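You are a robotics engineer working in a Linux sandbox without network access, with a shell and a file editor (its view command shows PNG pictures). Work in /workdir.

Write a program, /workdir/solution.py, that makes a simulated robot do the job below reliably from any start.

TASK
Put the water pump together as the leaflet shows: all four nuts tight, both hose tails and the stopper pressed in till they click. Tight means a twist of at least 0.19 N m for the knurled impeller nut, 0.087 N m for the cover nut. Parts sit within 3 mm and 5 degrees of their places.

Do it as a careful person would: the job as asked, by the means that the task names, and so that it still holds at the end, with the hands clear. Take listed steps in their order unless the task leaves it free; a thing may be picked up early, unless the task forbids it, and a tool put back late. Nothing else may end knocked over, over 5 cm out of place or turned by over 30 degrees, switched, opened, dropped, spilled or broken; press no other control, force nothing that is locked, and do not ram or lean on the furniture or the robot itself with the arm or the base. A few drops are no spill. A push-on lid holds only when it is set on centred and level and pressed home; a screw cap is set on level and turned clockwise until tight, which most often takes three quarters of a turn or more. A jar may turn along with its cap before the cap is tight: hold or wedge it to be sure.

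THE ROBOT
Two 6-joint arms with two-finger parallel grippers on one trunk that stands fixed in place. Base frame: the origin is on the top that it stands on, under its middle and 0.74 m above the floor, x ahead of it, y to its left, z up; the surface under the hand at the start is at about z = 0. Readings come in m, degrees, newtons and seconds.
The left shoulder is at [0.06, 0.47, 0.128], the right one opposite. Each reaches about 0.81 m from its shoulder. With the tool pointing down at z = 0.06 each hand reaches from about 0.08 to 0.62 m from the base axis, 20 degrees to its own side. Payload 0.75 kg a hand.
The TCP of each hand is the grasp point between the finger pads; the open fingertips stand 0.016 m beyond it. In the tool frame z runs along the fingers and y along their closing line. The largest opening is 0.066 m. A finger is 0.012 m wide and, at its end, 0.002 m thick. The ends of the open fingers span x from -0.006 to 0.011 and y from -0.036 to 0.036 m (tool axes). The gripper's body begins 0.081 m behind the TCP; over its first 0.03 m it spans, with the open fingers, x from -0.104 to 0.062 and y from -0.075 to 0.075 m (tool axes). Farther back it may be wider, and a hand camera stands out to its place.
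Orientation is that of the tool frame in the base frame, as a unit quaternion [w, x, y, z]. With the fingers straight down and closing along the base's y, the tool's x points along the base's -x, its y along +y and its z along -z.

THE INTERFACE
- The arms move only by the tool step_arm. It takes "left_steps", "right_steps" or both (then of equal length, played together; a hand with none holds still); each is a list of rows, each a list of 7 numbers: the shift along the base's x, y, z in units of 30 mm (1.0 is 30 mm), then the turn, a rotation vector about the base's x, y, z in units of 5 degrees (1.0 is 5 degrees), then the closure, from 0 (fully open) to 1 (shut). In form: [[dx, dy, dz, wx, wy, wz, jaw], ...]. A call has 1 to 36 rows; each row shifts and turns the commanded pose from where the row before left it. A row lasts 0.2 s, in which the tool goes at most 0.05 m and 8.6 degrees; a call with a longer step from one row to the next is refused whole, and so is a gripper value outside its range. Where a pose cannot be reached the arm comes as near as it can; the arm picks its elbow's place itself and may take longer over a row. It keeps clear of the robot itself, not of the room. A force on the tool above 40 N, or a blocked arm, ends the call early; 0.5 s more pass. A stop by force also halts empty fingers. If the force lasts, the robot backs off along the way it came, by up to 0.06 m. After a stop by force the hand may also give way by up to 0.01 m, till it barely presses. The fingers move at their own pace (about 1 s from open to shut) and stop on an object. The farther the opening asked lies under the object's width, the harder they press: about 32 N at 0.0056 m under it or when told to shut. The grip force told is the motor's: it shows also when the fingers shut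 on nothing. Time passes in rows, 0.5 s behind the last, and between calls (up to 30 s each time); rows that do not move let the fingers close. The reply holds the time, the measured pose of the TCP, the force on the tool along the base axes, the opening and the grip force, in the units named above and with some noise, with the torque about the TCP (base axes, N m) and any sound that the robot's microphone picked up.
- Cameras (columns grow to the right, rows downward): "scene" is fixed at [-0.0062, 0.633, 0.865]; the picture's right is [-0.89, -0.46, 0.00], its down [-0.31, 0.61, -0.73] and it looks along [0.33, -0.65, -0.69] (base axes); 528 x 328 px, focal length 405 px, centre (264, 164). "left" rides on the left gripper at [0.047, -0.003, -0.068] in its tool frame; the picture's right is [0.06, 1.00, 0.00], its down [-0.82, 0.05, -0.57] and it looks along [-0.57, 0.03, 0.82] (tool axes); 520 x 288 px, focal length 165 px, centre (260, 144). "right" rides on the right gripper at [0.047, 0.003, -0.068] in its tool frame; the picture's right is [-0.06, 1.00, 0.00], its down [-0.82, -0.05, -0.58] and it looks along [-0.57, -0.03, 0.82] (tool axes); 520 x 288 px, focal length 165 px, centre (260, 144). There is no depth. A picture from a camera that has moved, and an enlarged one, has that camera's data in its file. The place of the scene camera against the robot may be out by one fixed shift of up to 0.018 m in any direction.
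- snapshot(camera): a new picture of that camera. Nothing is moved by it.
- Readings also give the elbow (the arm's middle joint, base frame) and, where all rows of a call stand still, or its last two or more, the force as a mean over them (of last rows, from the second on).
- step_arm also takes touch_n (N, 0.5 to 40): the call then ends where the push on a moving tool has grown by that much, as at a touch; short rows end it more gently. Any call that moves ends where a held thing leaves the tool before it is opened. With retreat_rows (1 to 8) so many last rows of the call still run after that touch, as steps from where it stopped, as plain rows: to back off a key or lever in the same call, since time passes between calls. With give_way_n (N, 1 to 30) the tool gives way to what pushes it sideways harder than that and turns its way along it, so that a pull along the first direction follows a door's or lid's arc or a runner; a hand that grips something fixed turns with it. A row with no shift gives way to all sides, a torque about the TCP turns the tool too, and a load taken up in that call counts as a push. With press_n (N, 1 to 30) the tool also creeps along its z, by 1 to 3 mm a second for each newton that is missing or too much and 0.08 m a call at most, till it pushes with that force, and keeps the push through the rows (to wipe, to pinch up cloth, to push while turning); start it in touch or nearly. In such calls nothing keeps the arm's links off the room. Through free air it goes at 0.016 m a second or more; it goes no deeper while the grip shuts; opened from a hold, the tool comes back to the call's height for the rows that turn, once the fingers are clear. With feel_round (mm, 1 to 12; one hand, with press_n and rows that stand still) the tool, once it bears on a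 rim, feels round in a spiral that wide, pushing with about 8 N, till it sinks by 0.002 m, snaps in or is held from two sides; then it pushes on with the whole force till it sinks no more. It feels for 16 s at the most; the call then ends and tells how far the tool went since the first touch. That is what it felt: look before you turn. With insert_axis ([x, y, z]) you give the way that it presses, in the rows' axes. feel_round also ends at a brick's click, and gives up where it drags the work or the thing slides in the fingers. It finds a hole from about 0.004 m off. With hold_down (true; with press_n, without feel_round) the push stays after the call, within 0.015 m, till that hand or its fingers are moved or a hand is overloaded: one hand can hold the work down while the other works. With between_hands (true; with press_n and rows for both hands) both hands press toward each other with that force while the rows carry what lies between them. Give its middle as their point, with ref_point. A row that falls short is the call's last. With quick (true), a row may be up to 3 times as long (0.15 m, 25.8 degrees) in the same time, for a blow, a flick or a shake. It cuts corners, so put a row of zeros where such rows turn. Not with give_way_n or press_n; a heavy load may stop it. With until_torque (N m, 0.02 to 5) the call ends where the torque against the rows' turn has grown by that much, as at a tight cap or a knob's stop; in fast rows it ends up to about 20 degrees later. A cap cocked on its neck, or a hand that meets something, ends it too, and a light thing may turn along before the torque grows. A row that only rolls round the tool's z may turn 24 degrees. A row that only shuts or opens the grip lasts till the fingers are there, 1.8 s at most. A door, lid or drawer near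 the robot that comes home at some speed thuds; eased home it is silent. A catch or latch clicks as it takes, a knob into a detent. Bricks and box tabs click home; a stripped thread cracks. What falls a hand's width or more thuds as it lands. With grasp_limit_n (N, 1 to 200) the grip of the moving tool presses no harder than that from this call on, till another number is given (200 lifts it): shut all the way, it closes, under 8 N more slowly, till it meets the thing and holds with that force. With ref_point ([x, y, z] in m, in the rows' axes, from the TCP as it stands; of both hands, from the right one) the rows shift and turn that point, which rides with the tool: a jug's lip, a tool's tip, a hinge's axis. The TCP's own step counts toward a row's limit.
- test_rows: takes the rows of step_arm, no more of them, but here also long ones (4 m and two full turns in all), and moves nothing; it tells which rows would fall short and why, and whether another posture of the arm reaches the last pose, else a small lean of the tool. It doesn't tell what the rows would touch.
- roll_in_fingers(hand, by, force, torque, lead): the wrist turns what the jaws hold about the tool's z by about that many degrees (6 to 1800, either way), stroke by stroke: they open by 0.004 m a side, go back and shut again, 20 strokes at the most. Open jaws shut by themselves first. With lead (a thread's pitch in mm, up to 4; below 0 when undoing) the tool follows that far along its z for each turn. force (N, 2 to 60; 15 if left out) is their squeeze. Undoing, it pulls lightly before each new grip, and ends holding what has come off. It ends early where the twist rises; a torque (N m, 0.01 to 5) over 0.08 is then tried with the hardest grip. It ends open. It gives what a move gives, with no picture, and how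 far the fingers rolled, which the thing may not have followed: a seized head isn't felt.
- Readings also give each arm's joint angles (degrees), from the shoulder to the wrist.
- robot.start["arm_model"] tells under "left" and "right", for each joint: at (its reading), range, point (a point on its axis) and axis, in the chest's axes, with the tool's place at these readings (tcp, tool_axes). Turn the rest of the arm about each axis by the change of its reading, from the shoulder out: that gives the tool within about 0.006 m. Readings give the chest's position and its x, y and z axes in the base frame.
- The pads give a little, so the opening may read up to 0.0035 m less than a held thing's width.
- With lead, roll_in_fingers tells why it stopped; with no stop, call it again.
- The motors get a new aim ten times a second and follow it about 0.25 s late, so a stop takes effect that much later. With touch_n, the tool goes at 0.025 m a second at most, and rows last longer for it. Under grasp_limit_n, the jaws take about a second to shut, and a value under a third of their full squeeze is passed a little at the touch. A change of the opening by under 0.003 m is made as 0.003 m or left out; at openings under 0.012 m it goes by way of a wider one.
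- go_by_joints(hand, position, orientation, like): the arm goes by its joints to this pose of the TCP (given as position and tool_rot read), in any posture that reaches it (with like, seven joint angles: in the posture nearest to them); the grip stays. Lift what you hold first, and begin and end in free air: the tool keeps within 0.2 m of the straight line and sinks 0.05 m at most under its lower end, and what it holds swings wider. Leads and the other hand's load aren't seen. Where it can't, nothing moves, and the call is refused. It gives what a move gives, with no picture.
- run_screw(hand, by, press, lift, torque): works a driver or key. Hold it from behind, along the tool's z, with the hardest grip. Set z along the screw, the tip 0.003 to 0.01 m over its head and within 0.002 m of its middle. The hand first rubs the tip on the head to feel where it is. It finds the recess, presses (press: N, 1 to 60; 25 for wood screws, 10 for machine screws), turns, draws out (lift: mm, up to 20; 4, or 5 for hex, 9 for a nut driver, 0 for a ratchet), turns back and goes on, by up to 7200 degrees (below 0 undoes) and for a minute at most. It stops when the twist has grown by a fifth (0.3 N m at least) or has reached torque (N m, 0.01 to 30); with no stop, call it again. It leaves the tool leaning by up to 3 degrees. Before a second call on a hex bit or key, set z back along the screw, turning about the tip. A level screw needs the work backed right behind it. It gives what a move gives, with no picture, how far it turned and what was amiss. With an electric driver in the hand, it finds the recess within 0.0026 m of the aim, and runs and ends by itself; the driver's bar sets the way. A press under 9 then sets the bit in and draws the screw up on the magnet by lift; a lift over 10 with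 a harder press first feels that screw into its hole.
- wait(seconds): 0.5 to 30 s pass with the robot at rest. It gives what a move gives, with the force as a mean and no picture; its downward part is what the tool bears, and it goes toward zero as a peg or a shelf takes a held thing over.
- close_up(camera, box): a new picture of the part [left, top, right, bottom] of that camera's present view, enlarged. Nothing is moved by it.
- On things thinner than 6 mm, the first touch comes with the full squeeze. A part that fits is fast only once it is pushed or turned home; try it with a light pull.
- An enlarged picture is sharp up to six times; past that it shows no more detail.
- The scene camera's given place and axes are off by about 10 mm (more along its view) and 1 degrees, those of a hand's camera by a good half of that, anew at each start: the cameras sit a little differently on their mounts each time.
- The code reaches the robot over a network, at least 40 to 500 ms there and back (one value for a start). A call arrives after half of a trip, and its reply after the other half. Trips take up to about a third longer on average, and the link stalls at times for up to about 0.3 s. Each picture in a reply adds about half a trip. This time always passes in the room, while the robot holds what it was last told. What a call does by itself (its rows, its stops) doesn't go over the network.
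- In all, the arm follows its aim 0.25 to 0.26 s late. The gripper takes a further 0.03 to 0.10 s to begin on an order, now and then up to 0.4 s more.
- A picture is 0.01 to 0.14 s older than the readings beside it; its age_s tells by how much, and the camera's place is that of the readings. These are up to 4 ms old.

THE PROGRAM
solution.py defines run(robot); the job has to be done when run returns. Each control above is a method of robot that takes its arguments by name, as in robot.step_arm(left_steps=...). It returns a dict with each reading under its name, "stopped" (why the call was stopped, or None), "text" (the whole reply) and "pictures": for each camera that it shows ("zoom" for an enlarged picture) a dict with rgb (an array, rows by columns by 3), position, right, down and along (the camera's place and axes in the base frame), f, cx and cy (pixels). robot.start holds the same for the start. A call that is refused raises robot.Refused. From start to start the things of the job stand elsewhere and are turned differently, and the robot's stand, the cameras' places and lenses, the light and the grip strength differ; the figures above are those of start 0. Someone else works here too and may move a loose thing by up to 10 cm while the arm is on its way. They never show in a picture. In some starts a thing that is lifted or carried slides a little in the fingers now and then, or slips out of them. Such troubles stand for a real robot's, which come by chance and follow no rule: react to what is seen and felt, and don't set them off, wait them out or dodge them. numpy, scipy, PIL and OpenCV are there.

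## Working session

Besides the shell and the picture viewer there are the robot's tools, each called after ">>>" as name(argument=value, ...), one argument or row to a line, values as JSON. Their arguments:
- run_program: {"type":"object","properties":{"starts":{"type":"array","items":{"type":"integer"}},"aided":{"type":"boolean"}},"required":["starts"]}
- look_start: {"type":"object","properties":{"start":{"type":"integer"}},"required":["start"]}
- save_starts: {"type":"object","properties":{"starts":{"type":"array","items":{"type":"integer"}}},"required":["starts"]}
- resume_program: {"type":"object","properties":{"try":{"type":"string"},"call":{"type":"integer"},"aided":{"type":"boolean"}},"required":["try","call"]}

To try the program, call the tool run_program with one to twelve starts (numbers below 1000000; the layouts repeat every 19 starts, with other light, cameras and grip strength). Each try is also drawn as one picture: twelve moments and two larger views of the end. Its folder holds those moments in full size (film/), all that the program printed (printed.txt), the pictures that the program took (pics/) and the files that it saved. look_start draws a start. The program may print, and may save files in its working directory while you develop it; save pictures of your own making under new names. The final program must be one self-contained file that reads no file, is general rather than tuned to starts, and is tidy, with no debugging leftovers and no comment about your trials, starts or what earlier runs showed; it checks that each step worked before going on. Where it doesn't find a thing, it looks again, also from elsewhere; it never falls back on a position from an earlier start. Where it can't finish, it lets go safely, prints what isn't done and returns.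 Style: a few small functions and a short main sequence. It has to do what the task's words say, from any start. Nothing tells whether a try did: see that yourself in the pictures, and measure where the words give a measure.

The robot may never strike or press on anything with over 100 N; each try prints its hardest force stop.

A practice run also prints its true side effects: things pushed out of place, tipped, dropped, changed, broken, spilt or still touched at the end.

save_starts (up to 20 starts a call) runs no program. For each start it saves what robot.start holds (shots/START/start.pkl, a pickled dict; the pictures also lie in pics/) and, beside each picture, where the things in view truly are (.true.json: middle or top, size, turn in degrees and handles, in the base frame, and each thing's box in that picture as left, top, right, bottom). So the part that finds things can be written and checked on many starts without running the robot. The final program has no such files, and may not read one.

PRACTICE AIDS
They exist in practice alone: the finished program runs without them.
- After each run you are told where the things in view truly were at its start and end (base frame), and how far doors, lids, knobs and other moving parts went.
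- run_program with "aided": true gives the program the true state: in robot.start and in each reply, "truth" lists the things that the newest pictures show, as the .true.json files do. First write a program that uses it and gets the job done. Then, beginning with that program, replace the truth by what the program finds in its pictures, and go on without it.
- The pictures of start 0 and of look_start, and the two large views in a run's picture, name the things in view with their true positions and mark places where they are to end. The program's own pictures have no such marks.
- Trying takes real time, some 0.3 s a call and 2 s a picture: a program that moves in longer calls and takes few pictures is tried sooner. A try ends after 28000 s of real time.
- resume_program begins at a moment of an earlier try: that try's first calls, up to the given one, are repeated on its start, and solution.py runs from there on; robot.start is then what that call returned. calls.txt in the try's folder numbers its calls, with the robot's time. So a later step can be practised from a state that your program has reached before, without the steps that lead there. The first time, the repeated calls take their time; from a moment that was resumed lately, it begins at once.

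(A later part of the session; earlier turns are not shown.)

View /workdir/runs/003_start0/leaf.png

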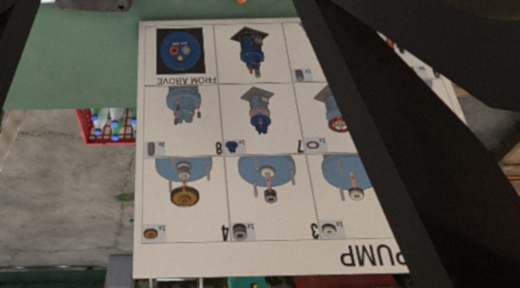

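>>> run_program(
  starts=[97,98,99,100,101,102,104,84,87,89,93,95],
  aided=true,
)

```text
start 97: the program ran to its end; ended at 3607 s after 1546 calls; force stops 0; side effects: none; picture: runs/048_start97/film.png
truly, at the start (base frame, m): ceramic seal ring middle [0.449, -0.165, 0.016], turned -137.0 degrees; sprung shaft seal middle [0.257, -0.262, 0.019], turned 166.0 degrees; brass impeller middle [0.281, 0.151, 0.019], turned -9.0 degrees; pump gasket middle [0.4, 0.095, 0.026], turned -90.0 degrees; pump cover middle [0.347, -0.517, 0.044], turned 116.0 degrees; inlet strainer middle [0.176, 0.0, 0.012], turned -90.0 degrees; knurled impeller nut middle [0.31, -0.323, 0.018], turned 33.0 degrees; cover nut middle [0.188, -0.384, 0.005], turned -84.0 degrees; cover nut middle [0.32, -0.272, 0.017], turned -175.0 degrees; cover nut middle [0.214, -0.076, 0.017], turned -176.0 degrees; black hose tail middle [0.189, -0.343, 0.017], turned -150.0 degrees; orange hose tail middle [0.36, -0.314, 0.026], turned -94.0 degrees; priming stopper middle [0.185, -0.132, 0.007], turned -155.0 degrees; pump motor middle [0.33, -0.15, 0.098], turned -90.0 degrees; nut driver middle [0.5, -0.35, 0.027], turned -90.0 degrees; pump work board middle [0.475, -0.15, 0.006], turned -90.0 degrees
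truly, at the end (base frame, m): ceramic seal ring middle [0.332, -0.148, 0.141], turned -160.0 degrees; brass impeller middle [0.331, -0.148, 0.166], turned 8.0 degrees; pump gasket middle [0.331, -0.148, 0.138], turned -90.0 degrees; pump cover middle [0.33, -0.149, 0.174], turned -90.0 degrees; inlet strainer middle [0.331, -0.132, 0.234], turned 106.0 degrees; cover nut middle [0.307, -0.106, 0.157], turned -110.0 degrees; cover nut middle [0.307, -0.191, 0.157], turned 143.0 degrees; black hose tail middle [0.331, -0.131, 0.217], turned -160.0 degrees; orange hose tail middle [0.33, -0.166, 0.217], turned -77.0 degrees; priming stopper middle [0.354, -0.149, 0.207], turned 106.0 degrees; nut driver middle [0.5, -0.35, 0.027], turned -90.0 degrees; pump motor middle [0.331, -0.148, 0.098], turned -90.0 degrees
D 0:k3p1!2 D 1:k5p1P1!2 2:p1 3:p1s1 4:p1 5:p1 D 6:k3p1s1!1 7:k3p1s1!1 8:k2p1s1 9:p3P1 10:p2P1 11:p1P1 12:k2p1 real 4208

start 98: the program ran to its end; ended at 2571 s after 1157 calls; force stops 2, the hardest at 40 N; side effects: none; picture: runs/048_start98/film.png
truly, at the start (base frame, m): ceramic seal ring middle [0.21, -0.011, 0.016], turned -32.0 degrees; sprung shaft seal middle [0.209, 0.226, 0.019], turned -43.0 degrees; brass impeller middle [0.286, 0.368, 0.019], turned -26.0 degrees; pump gasket middle [0.4, 0.295, 0.026], turned -90.0 degrees; pump cover middle [0.37, -0.271, 0.046], turned 177.0 degrees; inlet strainer middle [0.336, 0.193, 0.028], turned -46.0 degrees; knurled impeller nut middle [0.187, 0.062, 0.006], turned -95.0 degrees; cover nut middle [0.22, -0.132, 0.017], turned -176.0 degrees; cover nut middle [0.227, 0.081, 0.017], turned -176.0 degrees; cover nut middle [0.384, -0.058, 0.017], turned -175.0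 degrees; black hose tail middle [0.208, 0.142, 0.026], turned 81.0 degrees; orange hose tail middle [0.474, 0.113, 0.026], turned 67.0 degrees; priming stopper middle [0.19, -0.3, 0.007], turned -60.0 degrees; pump motor middle [0.33, 0.05, 0.098], turned -90.0 degrees; gasket rest middle [0.4, 0.295, 0.018], turned -90.0 degrees; nut driver middle [0.5, -0.15, 0.027], turned -90.0 degrees
truly, at the end (base frame, m): ceramic seal ring middle [0.33, 0.05, 0.141], turned -83.0 degrees; sprung shaft seal middle [0.33, 0.05, 0.153], turned 56.0 degrees; brass impeller middle [0.33, 0.05, 0.166], turned 89.0 degrees; pump gasket middle [0.329, 0.051, 0.138], turned 150.0 degrees; pump cover middle [0.331, 0.05, 0.174], turned -90.0 degrees; inlet strainer middle [0.331, 0.067, 0.234], turned 28.0 degrees; knurled impeller nut middle [0.33, 0.05, 0.179], turned 160.0 degrees; cover nut middle [0.306, 0.008, 0.157], turned -175.0 degrees; cover nut middle [0.379, 0.05, 0.157], turned 12.0 degrees; cover nut middle [0.306, 0.092, 0.157], turned 136.0 degrees; black hose tail middle [0.331, 0.068, 0.217], turned 51.0 degrees; orange hose tail middle [0.331, 0.033, 0.217], turned 178.0 degrees; priming stopper middle [0.355, 0.05, 0.207], turned -127.0 degrees; gasket rest middle [0.4, 0.295, 0.018], turned -90.0 degrees
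0:p1 1:p1P1!1 2:p1P1!1 3:p2s1 4:p1 5:k2p1 6:p1s1 7:p1s1 8:p5s1!1 9:k2p2P1 10:p2P1 11:p1P1 12:p1 real 3252

start 99: the program ran to its end; ended at 3499 s after 1534 calls; force stops 2, the hardest at 43 N; side effects: none; picture: runs/048_start99/film.png
truly, at the start (base frame, m): ceramic seal ring middle [0.187, 0.091, 0.01], turned -71.0 degrees; sprung shaft seal middle [0.475, 0.133, 0.019], turned 104.0 degrees; brass impeller middle [0.193, 0.277, 0.016], turned 17.0 degrees; pump gasket middle [0.4, 0.245, 0.026], turned -90.0 degrees; pump cover middle [0.367, -0.337, 0.046], turned -117.0 degrees; inlet strainer middle [0.247, 0.118, 0.028], turned -87.0 degrees; knurled impeller nut middle [0.298, 0.315, 0.018], turned -40.0 degrees; cover nut middle [0.477, -0.01, 0.017], turned -175.0 degrees; cover nut middle [0.338, -0.185, 0.017], turned -174.0 degrees; cover nut middle [0.412, -0.2, 0.017], turned -174.0 degrees; orange hose tail middle [0.227, 0.028, 0.026], turned -175.0 degrees; priming stopper middle [0.204, -0.075, 0.019], turned -119.0 degrees; pump motor middle [0.33, 0.0, 0.098], turned -90.0 degrees; gasket rest middle [0.4, 0.245, 0.018], turned -90.0 degrees; pump work board middle [0.475, 0.0, 0.006], turned -90.0 degrees; pump leaflet middle [0.644, 0.13, 0.145], turned -90.0 degrees
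truly, at the end (base frame, m): sprung shaft seal middle [0.331, 0.0, 0.153], turned 95.0 degrees; pump gasket middle [0.331, 0.001, 0.138], turned -90.0 degrees; pump cover middle [0.33, 0.001, 0.174], turned -90.0 degrees; inlet strainer middle [0.329, 0.018, 0.234], turned -160.0 degrees; knurled impeller nut middle [0.331, 0.0, 0.179], turned 0.0 degrees; cover nut middle [0.306, -0.042, 0.157], turned 124.0 degrees; cover nut middle [0.38, 0.0, 0.158], turned -135.0 degrees; cover nut middle [0.306, 0.043, 0.157], turned 172.0 degrees; black hose tail middle [0.33, 0.018, 0.217], turned -66.0 degrees; orange hose tail middle [0.33, -0.017, 0.217], turned -93.0 degrees; priming stopper middle [0.354, 0.001, 0.207], turned -151.0 degrees; gasket rest middle [0.4, 0.245, 0.018], turned -90.0 degrees
0:p1 1:k2p1P6!4 2:p1 3:p1s1 4:p1 5:p1 6:p1s1 7:p1s1 8:k2p1s1 9:p16P1 10:k2p1P1 11:k2p1P1 12:p1 real 4286

start 100: the program ran to its end; ended at 2314 s after 1117 calls; force stops 2, the hardest at 42 N; side effects: none; picture: runs/048_start100/film.png
truly, at the start (base frame, m): ceramic seal ring middle [0.33, 0.161, 0.016], turned 91.0 degrees; sprung shaft seal middle [0.211, 0.036, 0.019], turned -85.0 degrees; brass impeller middle [0.196, 0.386, 0.018], turned 71.0 degrees; pump gasket middle [0.4, 0.295, 0.026], turned -90.0 degrees; pump cover middle [0.36, -0.312, 0.044], turned 91.0 degrees; inlet strainer middle [0.445, 0.104, 0.028], turned 164.0 degrees; knurled impeller nut middle [0.2, 0.097, 0.018], turned -13.0 degrees; cover nut middle [0.327, -0.06, 0.017], turned -176.0 degrees; cover nut middle [0.376, -0.189, 0.017], turned -176.0 degrees; cover nut middle [0.43, -0.06, 0.017], turned -176.0 degrees; black hose tail middle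 [0.49, 0.168, 0.026], turned 157.0 degrees; orange hose tail middle [0.448, 0.058, 0.026], turned 104.0 degrees; priming stopper middle [0.239, -0.275, 0.019], turned -132.0 degrees; pump motor middle [0.33, 0.05, 0.098], turned -90.0 degrees; gasket rest middle [0.4, 0.295, 0.018], turned -90.0 degrees; nut driver middle [0.5, -0.15, 0.027], turned -90.0 degrees
truly, at the end (base frame, m): ceramic seal ring middle [0.331, 0.048, 0.141], turned 98.0 degrees; brass impeller middle [0.196, 0.386, 0.018], turned 70.0 degrees; pump gasket middle [0.33, 0.05, 0.147], turned -91.0 degrees; pump cover middle [0.334, 0.046, 0.182], turned -91.0 degrees; inlet strainer middle [0.445, 0.104, 0.028], turned 164.0 degrees; knurled impeller nut middle [0.173, 0.094, 0.006], turned -153.0 degrees; cover nut middle [0.376, -0.189, 0.017], turned 177.0 degrees; cover nut middle [0.43, -0.06, 0.017], turned 176.0 degrees; black hose tail middle [0.49, 0.167, 0.026], turned 157.0 degrees; orange hose tail middle [0.448, 0.058, 0.026], turned 105.0 degrees; priming stopper middle [0.239, -0.275, 0.019], turned -132.0 degrees; pump motor middle [0.331, 0.049, 0.098], turned -90.0 degrees; pump work board middle [0.476, 0.049, 0.006], turned -90.0 degrees; nut driver middle [0.5, -0.15, 0.027], turned -90.0 degrees; gasket rest middle [0.4, 0.295, 0.018], turned -90.0 degrees; pump leaflet middle [0.644, 0.18, 0.145], turned -90.0 degrees
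0:p1 D SKIP 1:k2!1 4:p1 SKIP 5:k2p1P16!5 ABORT real 3005

start 101: the program ran to its end; ended at 4196 s after 1895 calls; force stops 1, the hardest at 42 N; side effects: none; picture: runs/048_start101/film.png
truly, at the start (base frame, m): ceramic seal ring middle [0.429, 0.164, 0.016], turned 176.0 degrees; sprung shaft seal middle [0.231, 0.193, 0.019], turned 46.0 degrees; brass impeller middle [0.139, 0.113, 0.016], turned 84.0 degrees; pump gasket middle [0.35, 0.245, 0.026], turned -90.0 degrees; pump cover middle [0.206, -0.317, 0.046], turned -40.0 degrees; inlet strainer middle [0.177, 0.006, 0.028], turned -71.0 degrees; knurled impeller nut middle [0.288, 0.363, 0.012], turned 3.0 degrees; cover nut middle [0.277, 0.159, 0.017], turned -173.0 degrees; cover nut middle [0.125, -0.215, 0.005], turned -79.0 degrees; cover nut middle [0.362, -0.334, 0.017], turned -174.0 degrees; black hose tail middle [0.129, -0.074, 0.013], turned 171.0 degrees; orange hose tail middle [0.375, 0.104, 0.026], turned -115.0 degrees; priming stopper middle [0.247, -0.124, 0.019], turned 23.0 degrees; pump motor middle [0.28, 0.0, 0.098], turned -90.0 degrees; gasket rest middle [0.35, 0.245, 0.018], turned -90.0 degrees; pump work board middle [0.425, 0.0, 0.006], turned -90.0 degrees
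truly, at the end (base frame, m): ceramic seal ring middle [0.28, 0.0, 0.141], turned 90.0 degrees; sprung shaft seal middle [0.28, -0.001, 0.153], turned 143.0 degrees; brass impeller middle [0.28, 0.0, 0.166], turned -151.0 degrees; pump gasket middle [0.281, 0.001, 0.138], turned 29.0 degrees; pump cover middle [0.28, -0.001, 0.174], turned -90.0 degrees; inlet strainer middle [0.17, -0.001, 0.028], turned -58.0 degrees; knurled impeller nut middle [0.28, 0.0, 0.179], turned -5.0 degrees; cover nut middle [0.329, 0.0, 0.157], turned 22.0 degrees; cover nut middle [0.256, -0.042, 0.157], turned -111.0 degrees; cover nut middle [0.256, 0.042, 0.157], turned 89.0 degrees; black hose tail middle [0.28, 0.017, 0.217], turned 133.0 degrees; orange hose tail middle [0.28, -0.018, 0.217], turned -166.0 degrees; priming stopper middle [0.304, -0.001, 0.207], turned -60.0 degrees; gasket rest middle [0.35, 0.245, 0.018], turned -90.0 degrees
0:p1 1:p1P3 2:p1 3:k2p1s1 D 4:k3p1!2 5:k2p1 6:p5s1 D 7:k3p1s1!1 D 8:k4p1s1!3 9:p1P1 10:k2p1P1 11:k2p1P1 SKIP 12:k7!17 real 4731

start 102: the program ran to its end; ended at 3596 s after 1441 calls; force stops 0; side effects: none; picture: runs/048_start102/film.png
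truly, at the start (base frame, m): ceramic seal ring middle [0.364, 0.15, 0.016], turned 82.0 degrees; sprung shaft seal middle [0.115, 0.067, 0.019], turned 43.0 degrees; brass impeller middle [0.131, 0.325, 0.019], turned -9.0 degrees; pump gasket middle [0.3, 0.245, 0.026], turned -90.0 degrees; pump cover middle [0.3, -0.255, 0.046], turned -90.0 degrees; inlet strainer middle [0.075, 0.199, 0.012], turned -85.0 degrees; knurled impeller nut middle [0.399, -0.041, 0.018], turned -93.0 degrees; cover nut middle [0.192, -0.304, 0.017], turned -176.0 degrees; cover nut middle [0.089, -0.102, 0.005], turned 158.0 degrees; cover nut middle [0.113, -0.257, 0.017], turned -177.0 degrees; black hose tail middle [0.163, -0.113, 0.026], turned -32.0 degrees; orange hose tail middle [0.25, -0.35, 0.025], turned 162.0 degrees; priming stopper middle [0.222, -0.179, 0.019], turned 92.0 degrees; pump motor middle [0.23, 0.0, 0.098], turned -90.0 degrees; gasket rest middle [0.3, 0.245, 0.018], turned -90.0 degrees; nut driver middle [0.4, -0.2, 0.027], turned -90.0 degrees
truly, at the end (base frame, m): ceramic seal ring middle [0.231, 0.001, 0.141], turned -51.0 degrees; pump gasket middle [0.23, 0.002, 0.138], turned 150.0 degrees; pump cover middle [0.23, 0.0, 0.174], turned -90.0 degrees; inlet strainer middle [0.23, 0.018, 0.234], turned 77.0 degrees; knurled impeller nut middle [0.231, 0.001, 0.179], turned -51.0 degrees; cover nut middle [0.206, -0.042, 0.158], turned 85.0 degrees; black hose tail middle [0.23, 0.018, 0.217], turned -103.0 degrees; orange hose tail middle [0.23, -0.017, 0.217], turned -15.0 degrees; priming stopper middle [0.254, 0.0, 0.207], turned 174.0 degrees; gasket rest middle [0.3, 0.245, 0.018], turned -90.0 degrees; nut driver middle [0.395,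 -0.195, 0.027], turned -90.0 degrees
F 0:k2p1!1 F 1:k5p1P1 F 2:k3p1 3:p4s1 4:p1 5:p1 6:k2p3s1 7:k2p1s1 8:p3s1 9:k2p1P1!1 10:k2p2P1 11:p1P1 12:p1 real 4252

start 104: the program ran to its end; ended at 3347 s after 1526 calls; force stops 0; side effects: none; picture: runs/048_start104/film.png
truly, at the start (base frame, m): ceramic seal ring middle [0.208, 0.035, 0.016], turned 29.0 degrees; sprung shaft seal middle [0.187, 0.12, 0.012], turned 56.0 degrees; brass impeller middle [0.22, 0.419, 0.019], turned 29.0 degrees; pump gasket middle [0.4, 0.395, 0.026], turned -90.0 degrees; pump cover middle [0.294, -0.219, 0.043], turned 93.0 degrees; inlet strainer middle [0.461, 0.146, 0.028], turned -2.0 degrees; knurled impeller nut middle [0.207, 0.181, 0.018], turned 30.0 degrees; cover nut middle [0.319, 0.24, 0.017], turned -175.0 degrees; cover nut middle [0.283, 0.059, 0.017], turned -176.0 degrees; cover nut middle [0.421, 0.156, 0.017], turned -176.0 degrees; black hose tail middle [0.389, -0.091, 0.026], turned -149.0 degrees; orange hose tail middle [0.217, -0.114, 0.026], turned 144.0 degrees; priming stopper middle [0.234, 0.133, 0.019], turned -122.0 degrees; pump motor middle [0.33, 0.15, 0.098], turned -90.0 degrees; gasket rest middle [0.4, 0.395, 0.018], turned -90.0 degrees
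truly, at the end (base frame, m): ceramic seal ring middle [0.331, 0.149, 0.141], turned -22.0 degrees; sprung shaft seal middle [0.331, 0.149, 0.153], turned 142.0 degrees; brass impeller middle [0.33, 0.15, 0.166], turned 54.0 degrees; pump gasket middle [0.33, 0.149, 0.138], turned -90.0 degrees; pump cover middle [0.33, 0.149, 0.174], turned -90.0 degrees; inlet strainer middle [0.329, 0.167, 0.234], turned 49.0 degrees; knurled impeller nut middle [0.331, 0.149, 0.179], turned 57.0 degrees; cover nut middle [0.38, 0.149, 0.157], turned -8.0 degrees; cover nut middle [0.306, 0.192, 0.157], turned -41.0 degrees; black hose tail middle [0.33, 0.166, 0.217], turned 96.0 degrees; orange hose tail middle [0.33, 0.131, 0.217], turned -44.0 degrees; priming stopper middle [0.354, 0.149, 0.207], turned 172.0 degrees; gasket rest middle [0.4, 0.395, 0.018], turned -90.0 degrees; pump motor middle [0.331, 0.149, 0.098], turned -90.0 degrees
F 0:k6p1!5 F 1:k2p1P1 F 2:k2p1!1 3:k2p1s1!1 4:p1 5:k2p1 6:k2p2s1 7:k2p1s1 8:p3s1 9:p1P1 10:p2P1 11:p2P1 12:p1 real 3773

start 84: the program ran to its end; ended at 3678 s after 1452 calls; force stops 0; side effects: none; picture: runs/048_start84/film.png
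truly, at the start (base frame, m): ceramic seal ring middle [0.236, 0.354, 0.014], turned -104.0 degrees; sprung shaft seal middle [0.442, 0.267, 0.019], turned 15.0 degrees; brass impeller middle [0.154, 0.101, 0.019], turned 118.0 degrees; pump gasket middle [0.35, 0.245, 0.026], turned -90.0 degrees; pump cover middle [0.348, -0.358, 0.045], turned 108.0 degrees; inlet strainer middle [0.123, 0.028, 0.012], turned 95.0 degrees; knurled impeller nut middle [0.239, 0.144, 0.018], turned 103.0 degrees; cover nut middle [0.303, -0.104, 0.017], turned -173.0 degrees; cover nut middle [0.23, -0.103, 0.017], turned -174.0 degrees; black hose tail middle [0.162, -0.067, 0.026], turned -78.0 degrees; orange hose tail middle [0.285, -0.21, 0.026], turned 93.0 degrees; priming stopper middle [0.418, -0.059, 0.019], turned 112.0 degrees; pump motor middle [0.28, 0.0, 0.098], turned -90.0 degrees; gasket rest middle [0.35, 0.245, 0.018], turned -90.0 degrees; pump leaflet middle [0.594, 0.13, 0.145], turned -90.0 degrees; pump work board middle [0.425, 0.0, 0.006], turned -90.0 degrees
truly, at the end (base frame, m): ceramic seal ring middle [0.131, -0.009, 0.004], turned 98.0 degrees; sprung shaft seal middle [0.442, 0.267, 0.019], turned 15.0 degrees; brass impeller middle [0.154, 0.101, 0.019], turned 118.0 degrees; pump gasket middle [0.28, 0.0, 0.138], turned 150.0 degrees; pump cover middle [0.28, 0.002, 0.174], turned -90.0 degrees; inlet strainer middle [0.28, 0.019, 0.234], turned -136.0 degrees; knurled impeller nut middle [0.239, 0.144, 0.018], turned 103.0 degrees; black hose tail middle [0.28, 0.019, 0.217], turned 153.0 degrees; orange hose tail middle [0.28, -0.016, 0.217], turned -163.0 degrees; priming stopper middle [0.304, 0.002, 0.207], turned -99.0 degrees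; gasket rest middle [0.352, 0.244, 0.018], turned -90.0 degrees
F SKIP 0:!8 4:p1 5:p1 6:k2p1s1 7:p6s1 8:p6s1 9:k2p1P1 10:p1P1 11:p2P1 12:k2p1 real 3737

start 87: the program ran to its end; ended at 2710 s after 1215 calls; force stops 0; side effects: none; picture: runs/048_start87/film.png
truly, at the start (base frame, m): ceramic seal ring middle [0.33, -0.135, 0.016], turned 39.0 degrees; sprung shaft seal middle [0.441, 0.254, 0.019], turned -77.0 degrees; brass impeller middle [0.14, 0.299, 0.016], turned -159.0 degrees; pump gasket middle [0.35, 0.245, 0.026], turned -90.0 degrees; pump cover middle [0.301, -0.307, 0.046], turned 0.0 degrees; inlet strainer middle [0.401, 0.114, 0.028], turned 7.0 degrees; knurled impeller nut middle [0.196, -0.146, 0.018], turned -10.0 degrees; cover nut middle [0.182, -0.093, 0.017], turned -175.0 degrees; cover nut middle [0.162, -0.003, 0.017], turned -175.0 degrees; black hose tail middle [0.214, -0.295, 0.026], turned 1.0 degrees; orange hose tail middle [0.243, -0.19, 0.026], turned 36.0 degrees; priming stopper middle [0.303, -0.212, 0.019], turned 136.0 degrees; pump motor middle [0.28, 0.0, 0.098], turned -90.0 degrees; nut driver middle [0.45, -0.2, 0.027], turned -90.0 degrees; gasket rest middle [0.35, 0.245, 0.018], turned -90.0 degrees; pump work board middle [0.425, 0.0, 0.006], turned -90.0 degrees
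truly, at the end (base frame, m): sprung shaft seal middle [0.28, -0.001, 0.153], turned -53.0 degrees; pump gasket middle [0.28, 0.001, 0.138], turned 150.0 degrees; pump cover middle [0.279, 0.001, 0.174], turned -90.0 degrees; inlet strainer middle [0.279, 0.019, 0.234], turned 41.0 degrees; cover nut middle [0.256, -0.042, 0.157], turned 152.0 degrees; cover nut middle [0.329, 0.0, 0.157], turned -108.0 degrees; black hose tail middle [0.279, 0.018, 0.217], turned -163.0 degrees; orange hose tail middle [0.279, -0.017, 0.217], turned -92.0 degrees; priming stopper middle [0.303, 0.001, 0.207], turned -61.0 degrees; gasket rest middle [0.35, 0.245, 0.018], turned -90.0 degrees
0:p1 1:p1P1 2:p1 3:k2p1s1!1 4:p1 5:p1 6:k2p1s1!1 7:k2p1s1 8:p1s1 9:p2P1 10:p1P1 11:p2P1 12:p1 real 3346

start 89: the program ran to its end; ended at 2079 s after 883 calls; force stops 0; side effects: none; picture: runs/048_start89/film.png
truly, at the start (base frame, m): ceramic seal ring middle [0.217, -0.14, 0.016], turned -28.0 degrees; sprung shaft seal middle [0.39, 0.174, 0.019], turned -117.0 degrees; brass impeller middle [0.165, 0.32, 0.019], turned -18.0 degrees; pump gasket middle [0.35, 0.295, 0.026], turned -90.0 degrees; pump cover middle [0.35, -0.205, 0.046], turned -90.0 degrees; inlet strainer middle [0.137, 0.199, 0.016], turned -129.0 degrees; knurled impeller nut middle [0.44, 0.114, 0.018], turned 158.0 degrees; cover nut middle [0.165, -0.009, 0.017], turned -177.0 degrees; cover nut middle [0.407, 0.029, 0.017], turned -176.0 degrees; cover nut middle [0.296, -0.109, 0.017], turned -177.0 degrees; black hose tail middle [0.383, -0.055, 0.026], turned -69.0 degrees; orange hose tail middle [0.159, -0.274, 0.026], turned 49.0 degrees; priming stopper middle [0.156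, -0.218, 0.019], turned 61.0 degrees; pump motor middle [0.28, 0.05, 0.098], turned -90.0 degrees; pump work board middle [0.425, 0.05, 0.006], turned -90.0 degrees; nut driver middle [0.45, -0.15, 0.027], turned -90.0 degrees
truly, at the end (base frame, m): ceramic seal ring middle [0.28, 0.051, 0.141], turned -173.0 degrees; sprung shaft seal middle [0.28, 0.05, 0.153], turned -9.0 degrees; brass impeller middle [0.28, 0.05, 0.166], turned 177.0 degrees; pump gasket middle [0.28, 0.051, 0.139], turned -90.0 degrees; pump cover middle [0.127, -0.089, 0.043], turned 170.0 degrees; inlet strainer middle [0.137, 0.199, 0.016], turned -129.0 degrees; knurled impeller nut middle [0.28, 0.051, 0.179], turned -124.0 degrees; cover nut middle [0.165, -0.009, 0.017], turned -174.0 degrees; cover nut middle [0.407, 0.029, 0.017], turned -173.0 degrees; cover nut middle [0.296, -0.109, 0.017], turned -174.0 degrees; black hose tail middle [0.387, -0.053, 0.026], turned 21.0 degrees; orange hose tail middle [0.163, -0.277, 0.026], turned -42.0 degrees; priming stopper middle [0.157, -0.219, 0.019], turned -32.0 degrees; nut driver middle [0.45, -0.15, 0.027], turned -90.0 degrees; pump work board middle [0.425, 0.05, 0.006], turned -90.0 degrees; pump motor middle [0.28, 0.051, 0.098], turned -90.0 degrees
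0:p1 1:p1P1 2:p1 3:p1s1 4:p1 SKIP 5:k8!8 ABORT real 1977

start 93: the program ran to its end; ended at 2853 s after 1199 calls; force stops 0; side effects: none; picture: runs/048_start93/film.png
truly, at the start (base frame, m): ceramic seal ring middle [0.318, -0.148, 0.016], turned 128.0 degrees; sprung shaft seal middle [0.138, 0.084, 0.012], turned -70.0 degrees; brass impeller middle [0.431, 0.128, 0.019], turned 172.0 degrees; pump gasket middle [0.35, 0.245, 0.026], turned -90.0 degrees; pump cover middle [0.212, -0.33, 0.046], turned 68.0 degrees; inlet strainer middle [0.166, -0.069, 0.028], turned -11.0 degrees; knurled impeller nut middle [0.16, 0.214, 0.018], turned -68.0 degrees; cover nut middle [0.236, 0.159, 0.017], turned -174.0 degrees; cover nut middle [0.268, 0.12, 0.017], turned -174.0 degrees; cover nut middle [0.437, -0.028, 0.017], turned -175.0 degrees; black hose tail middle [0.334, -0.218, 0.026], turned 140.0 degrees; orange hose tail middle [0.392, 0.007, 0.026], turned 158.0 degrees; priming stopper middle [0.394, -0.123, 0.019], turned 178.0 degrees; pump motor middle [0.28, 0.0, 0.098], turned -90.0 degrees; gasket rest middle [0.35, 0.245, 0.018], turned -90.0 degrees; nut driver middle [0.45, -0.2, 0.027], turned -90.0 degrees
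truly, at the end (base frame, m): brass impeller middle [0.28, 0.001, 0.166], turned 110.0 degrees; pump gasket middle [0.279, 0.001, 0.138], turned 150.0 degrees; pump cover middle [0.279, 0.001, 0.174], turned -90.0 degrees; inlet strainer middle [0.279, 0.018, 0.234], turned 35.0 degrees; cover nut middle [0.329, 0.001, 0.157], turned 47.0 degrees; cover nut middle [0.256, 0.043, 0.157], turned 152.0 degrees; cover nut middle [0.256, -0.042, 0.157], turned -174.0 degrees; black hose tail middle [0.279, 0.019, 0.217], turned -162.0 degrees; orange hose tail middle [0.279, -0.016, 0.217], turned -60.0 degrees; priming stopper middle [0.303, 0.001, 0.207], turned -151.0 degrees; gasket rest middle [0.35, 0.245, 0.018], turned -90.0 degrees
0:p1 1:p1P3 2:p1 3:p1s1 4:p1 5:p1 6:p2s1 7:p1s1 8:k2p3s1 9:p1P1 10:p1P1 11:k2p1P1 12:p1 real 3563

start 95: the program ran to its end; ended at 3080 s after 1283 calls; force stops 0; side effects: none; picture: runs/048_start95/film.png
truly, at the start (base frame, m): ceramic seal ring middle [0.312, 0.094, 0.016], turned -84.0 degrees; sprung shaft seal middle [0.438, 0.002, 0.019], turned -85.0 degrees; brass impeller middle [0.202, 0.141, 0.019], turned 12.0 degrees; pump gasket middle [0.4, 0.095, 0.026], turned -90.0 degrees; pump cover middle [0.364, -0.424, 0.046], turned -46.0 degrees; inlet strainer middle [0.369, -0.277, 0.028], turned 25.0 degrees; knurled impeller nut middle [0.48, -0.179, 0.018], turned 180.0 degrees; cover nut middle [0.282, 0.016, 0.017], turned -177.0 degrees; cover nut middle [0.422, -0.238, 0.017], turned -177.0 degrees; cover nut middle [0.495, -0.133, 0.017], turned -176.0 degrees; black hose tail middle [0.17, -0.347, 0.014], turned 62.0 degrees; orange hose tail middle [0.491, -0.069, 0.026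], turned 33.0 degrees; priming stopper middle [0.203, -0.145, 0.019], turned 133.0 degrees; pump motor middle [0.33, -0.15, 0.098], turned -90.0 degrees; pump work board middle [0.475, -0.15, 0.006], turned -90.0 degrees; nut driver middle [0.5, -0.35, 0.027], turned -90.0 degrees
truly, at the end (base frame, m): ceramic seal ring middle [0.331, -0.15, 0.141], turned -114.0 degrees; sprung shaft seal middle [0.33, -0.149, 0.153], turned -130.0 degrees; pump gasket middle [0.33, -0.15, 0.138], turned -90.0 degrees; pump cover middle [0.331, -0.149, 0.174], turned -90.0 degrees; inlet strainer middle [0.331, -0.132, 0.234], turned -3.0 degrees; cover nut middle [0.306, -0.192, 0.157], turned -54.0 degrees; cover nut middle [0.306, -0.107, 0.157], turned 128.0 degrees; cover nut middle [0.379, -0.15, 0.157], turned -72.0 degrees; black hose tail middle [0.331, -0.131, 0.217], turned -126.0 degrees; orange hose tail middle [0.331, -0.166, 0.217], turned -105.0 degrees; nut driver middle [0.5, -0.35, 0.027], turned -90.0 degrees; pump motor middle [0.33, -0.15, 0.098], turned -90.0 degrees
0:p1 1:p1P1 2:p1 3:p1s1 4:p1 5:p1 6:k2p1s1 7:p2s1 8:k4p1s1!2 9:k2p1P1 10:p2P1 11:p1P1 12:p1 real 3775
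```

```bash
cd /workdir && cp -r src dev/src_048 2>/dev/null; dev/ov 048; wc -l src/*
```

```text
start100  65/122 [cal] 172/318 [0] 32/59 [1] 416/685 [4] 31/53 [5]
     travel dropped 284 
     play HeldUp(left arm was held up 881,1045 
     secure cover does not go home 882,996,1106 
start101  64/106 [cal] 156/244 [0] 44/98 [1] 108/207 [2] 37/68 [3] 141/566 [4] 87/144 [5] 82/188 [6] 170/588 [7] 189/730 [8] 197/616 [9] 57/115 [10] 79/174 [11] 72/167 [12]
     play left hand lost its hold or fell short 562 
     travel dropped 592,902,1121 
     play HeldUp(right arm was held up 1093 
     arrive right hand does not get to its place 1152 
     travel there is no free way for right arm 1496,1566,1604,1618 x14
     travel there is no free way for left arm 1530,1742,1755 
start102  63/119 [cal] 162/286 [0] 50/92 [1] 172/479 [2] 83/166 [3] 140/552 [4] 32/74 [5] 40/93 [6] 161/642 [7] 136/560 [8] 128/451 [9] 82/259 [10] 87/223 [11] 56/140 [12]
     play left hand lost its hold or fell short 233 
     arrive right hand does not get to its place 1183 
start104  64/110 [cal] 164/308 [0] 303/554 [1] 79/150 [2] 48/68 [3] 151/484 [4] 32/64 [5] 77/162 [6] 136/498 [7] 131/494 [8] 126/451 [9] 58/116 [10] 61/125 [11] 61/138 [12]
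     travel there is no free way for left arm 242 
     check_hold ceramic ring is not in fingers 269,316,481 
     play left hand lost its hold or fell short 294,669 
     locate impeller is not where it should be 615 
start84  67/133 [cal] 144/268 [0] 408/904 [4] 39/100 [5] 41/85 [6] 128/479 [7] 176/588 [8] 178/590 [9] 75/141 [10] 51/106 [11] 78/193 [12]
     plan no hand can take ceramic ring 244,252,260,268 x7
     line left arm does not reach 617 
start87  64/114 [cal] 159/260 [0] 38/74 [1] 61/118 [2] 49/105 [3] 149/535 [4] 32/58 [5] 47/106 [6] 148/544 [7] 127/524 [8] 108/433 [9] 72/163 [10] 59/125 [11] 62/125 [12]
     play right hand lost its hold or fell short 390 
     plan no hand can take cover nut 1 599 
start89  63/128 [cal] 132/224 [0] 37/93 [1] 61/139 [2] 34/75 [3] 122/482 [4] 33/74 [5]
     play right hand lost its hold or fell short 496,603 
     play left hand lost its hold or fell short 497 
     travel there is no free way for right arm 517,546,767,795 x5
start93  62/117 [cal] 163/292 [0] 30/61 [1] 96/193 [2] 34/68 [3] 122/481 [4] 30/67 [5] 42/105 [6] 120/479 [7] 117/587 [8] 165/661 [9] 49/102 [10] 50/114 [11] 81/170 [12]
start95  65/138 [cal] 169/272 [0] 43/92 [1] 55/112 [2] 40/78 [3] 168/572 [4] 36/81 [5] 35/67 [6] 119/485 [7] 117/464 [8] 210/924 [9] 76/159 [10] 61/147 [11] 52/117 [12]
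     arrive left hand does not get to its place 879,921 
start97  60/115 [cal] 154/261 [0] 90/157 [1] 223/475 [2] 39/73 [3] 122/471 [4] 43/111 [5] 40/82 [6] 172/695 [7] 179/595 [8] 139/505 [9] 78/177 [10] 78/179 [11] 53/124 [12]
     locate ceramic ring is not where it should be 223 
     travel dropped 250,318,785 
     arrive right hand does not get to its place 419 
     locate cover nut 2 is not where it should be 948 
start98  62/120 [cal] 134/248 [0] 36/78 [1] 60/124 [2] 59/127 [3] 106/378 [4] 34/75 [5] 70/145 [6] 110/436 [7] 107/456 [8] 141/549 [9] 89/190 [10] 56/132 [11] 50/113 [12]
     play HeldUp(left arm was held up 286,345 
     see_on_seat cover nut 3 is not on pump 862 
start99  62/121 [cal] 146/261 [0] 34/74 [1] 200/356 [2] 31/57 [3] 124/467 [4] 33/72 [5] 49/112 [6] 129/471 [7] 143/549 [8] 124/541 [9] 259/753 [10] 78/192 [11] 81/181 [12]
     locate shaft seal is not where it should be 247 
     play HeldUp(left arm was held up 359,410 
     secure shaft seal does not go home 411 
  141 src/a_geom.py
  252 src/b_fit.py
  158 src/c_parts.py
  219 src/d_arm.py
  103 src/e_plan.py
  379 src/f_look.py
  392 src/g_handle.py
   79 src/h_main.py
 1723 total
```

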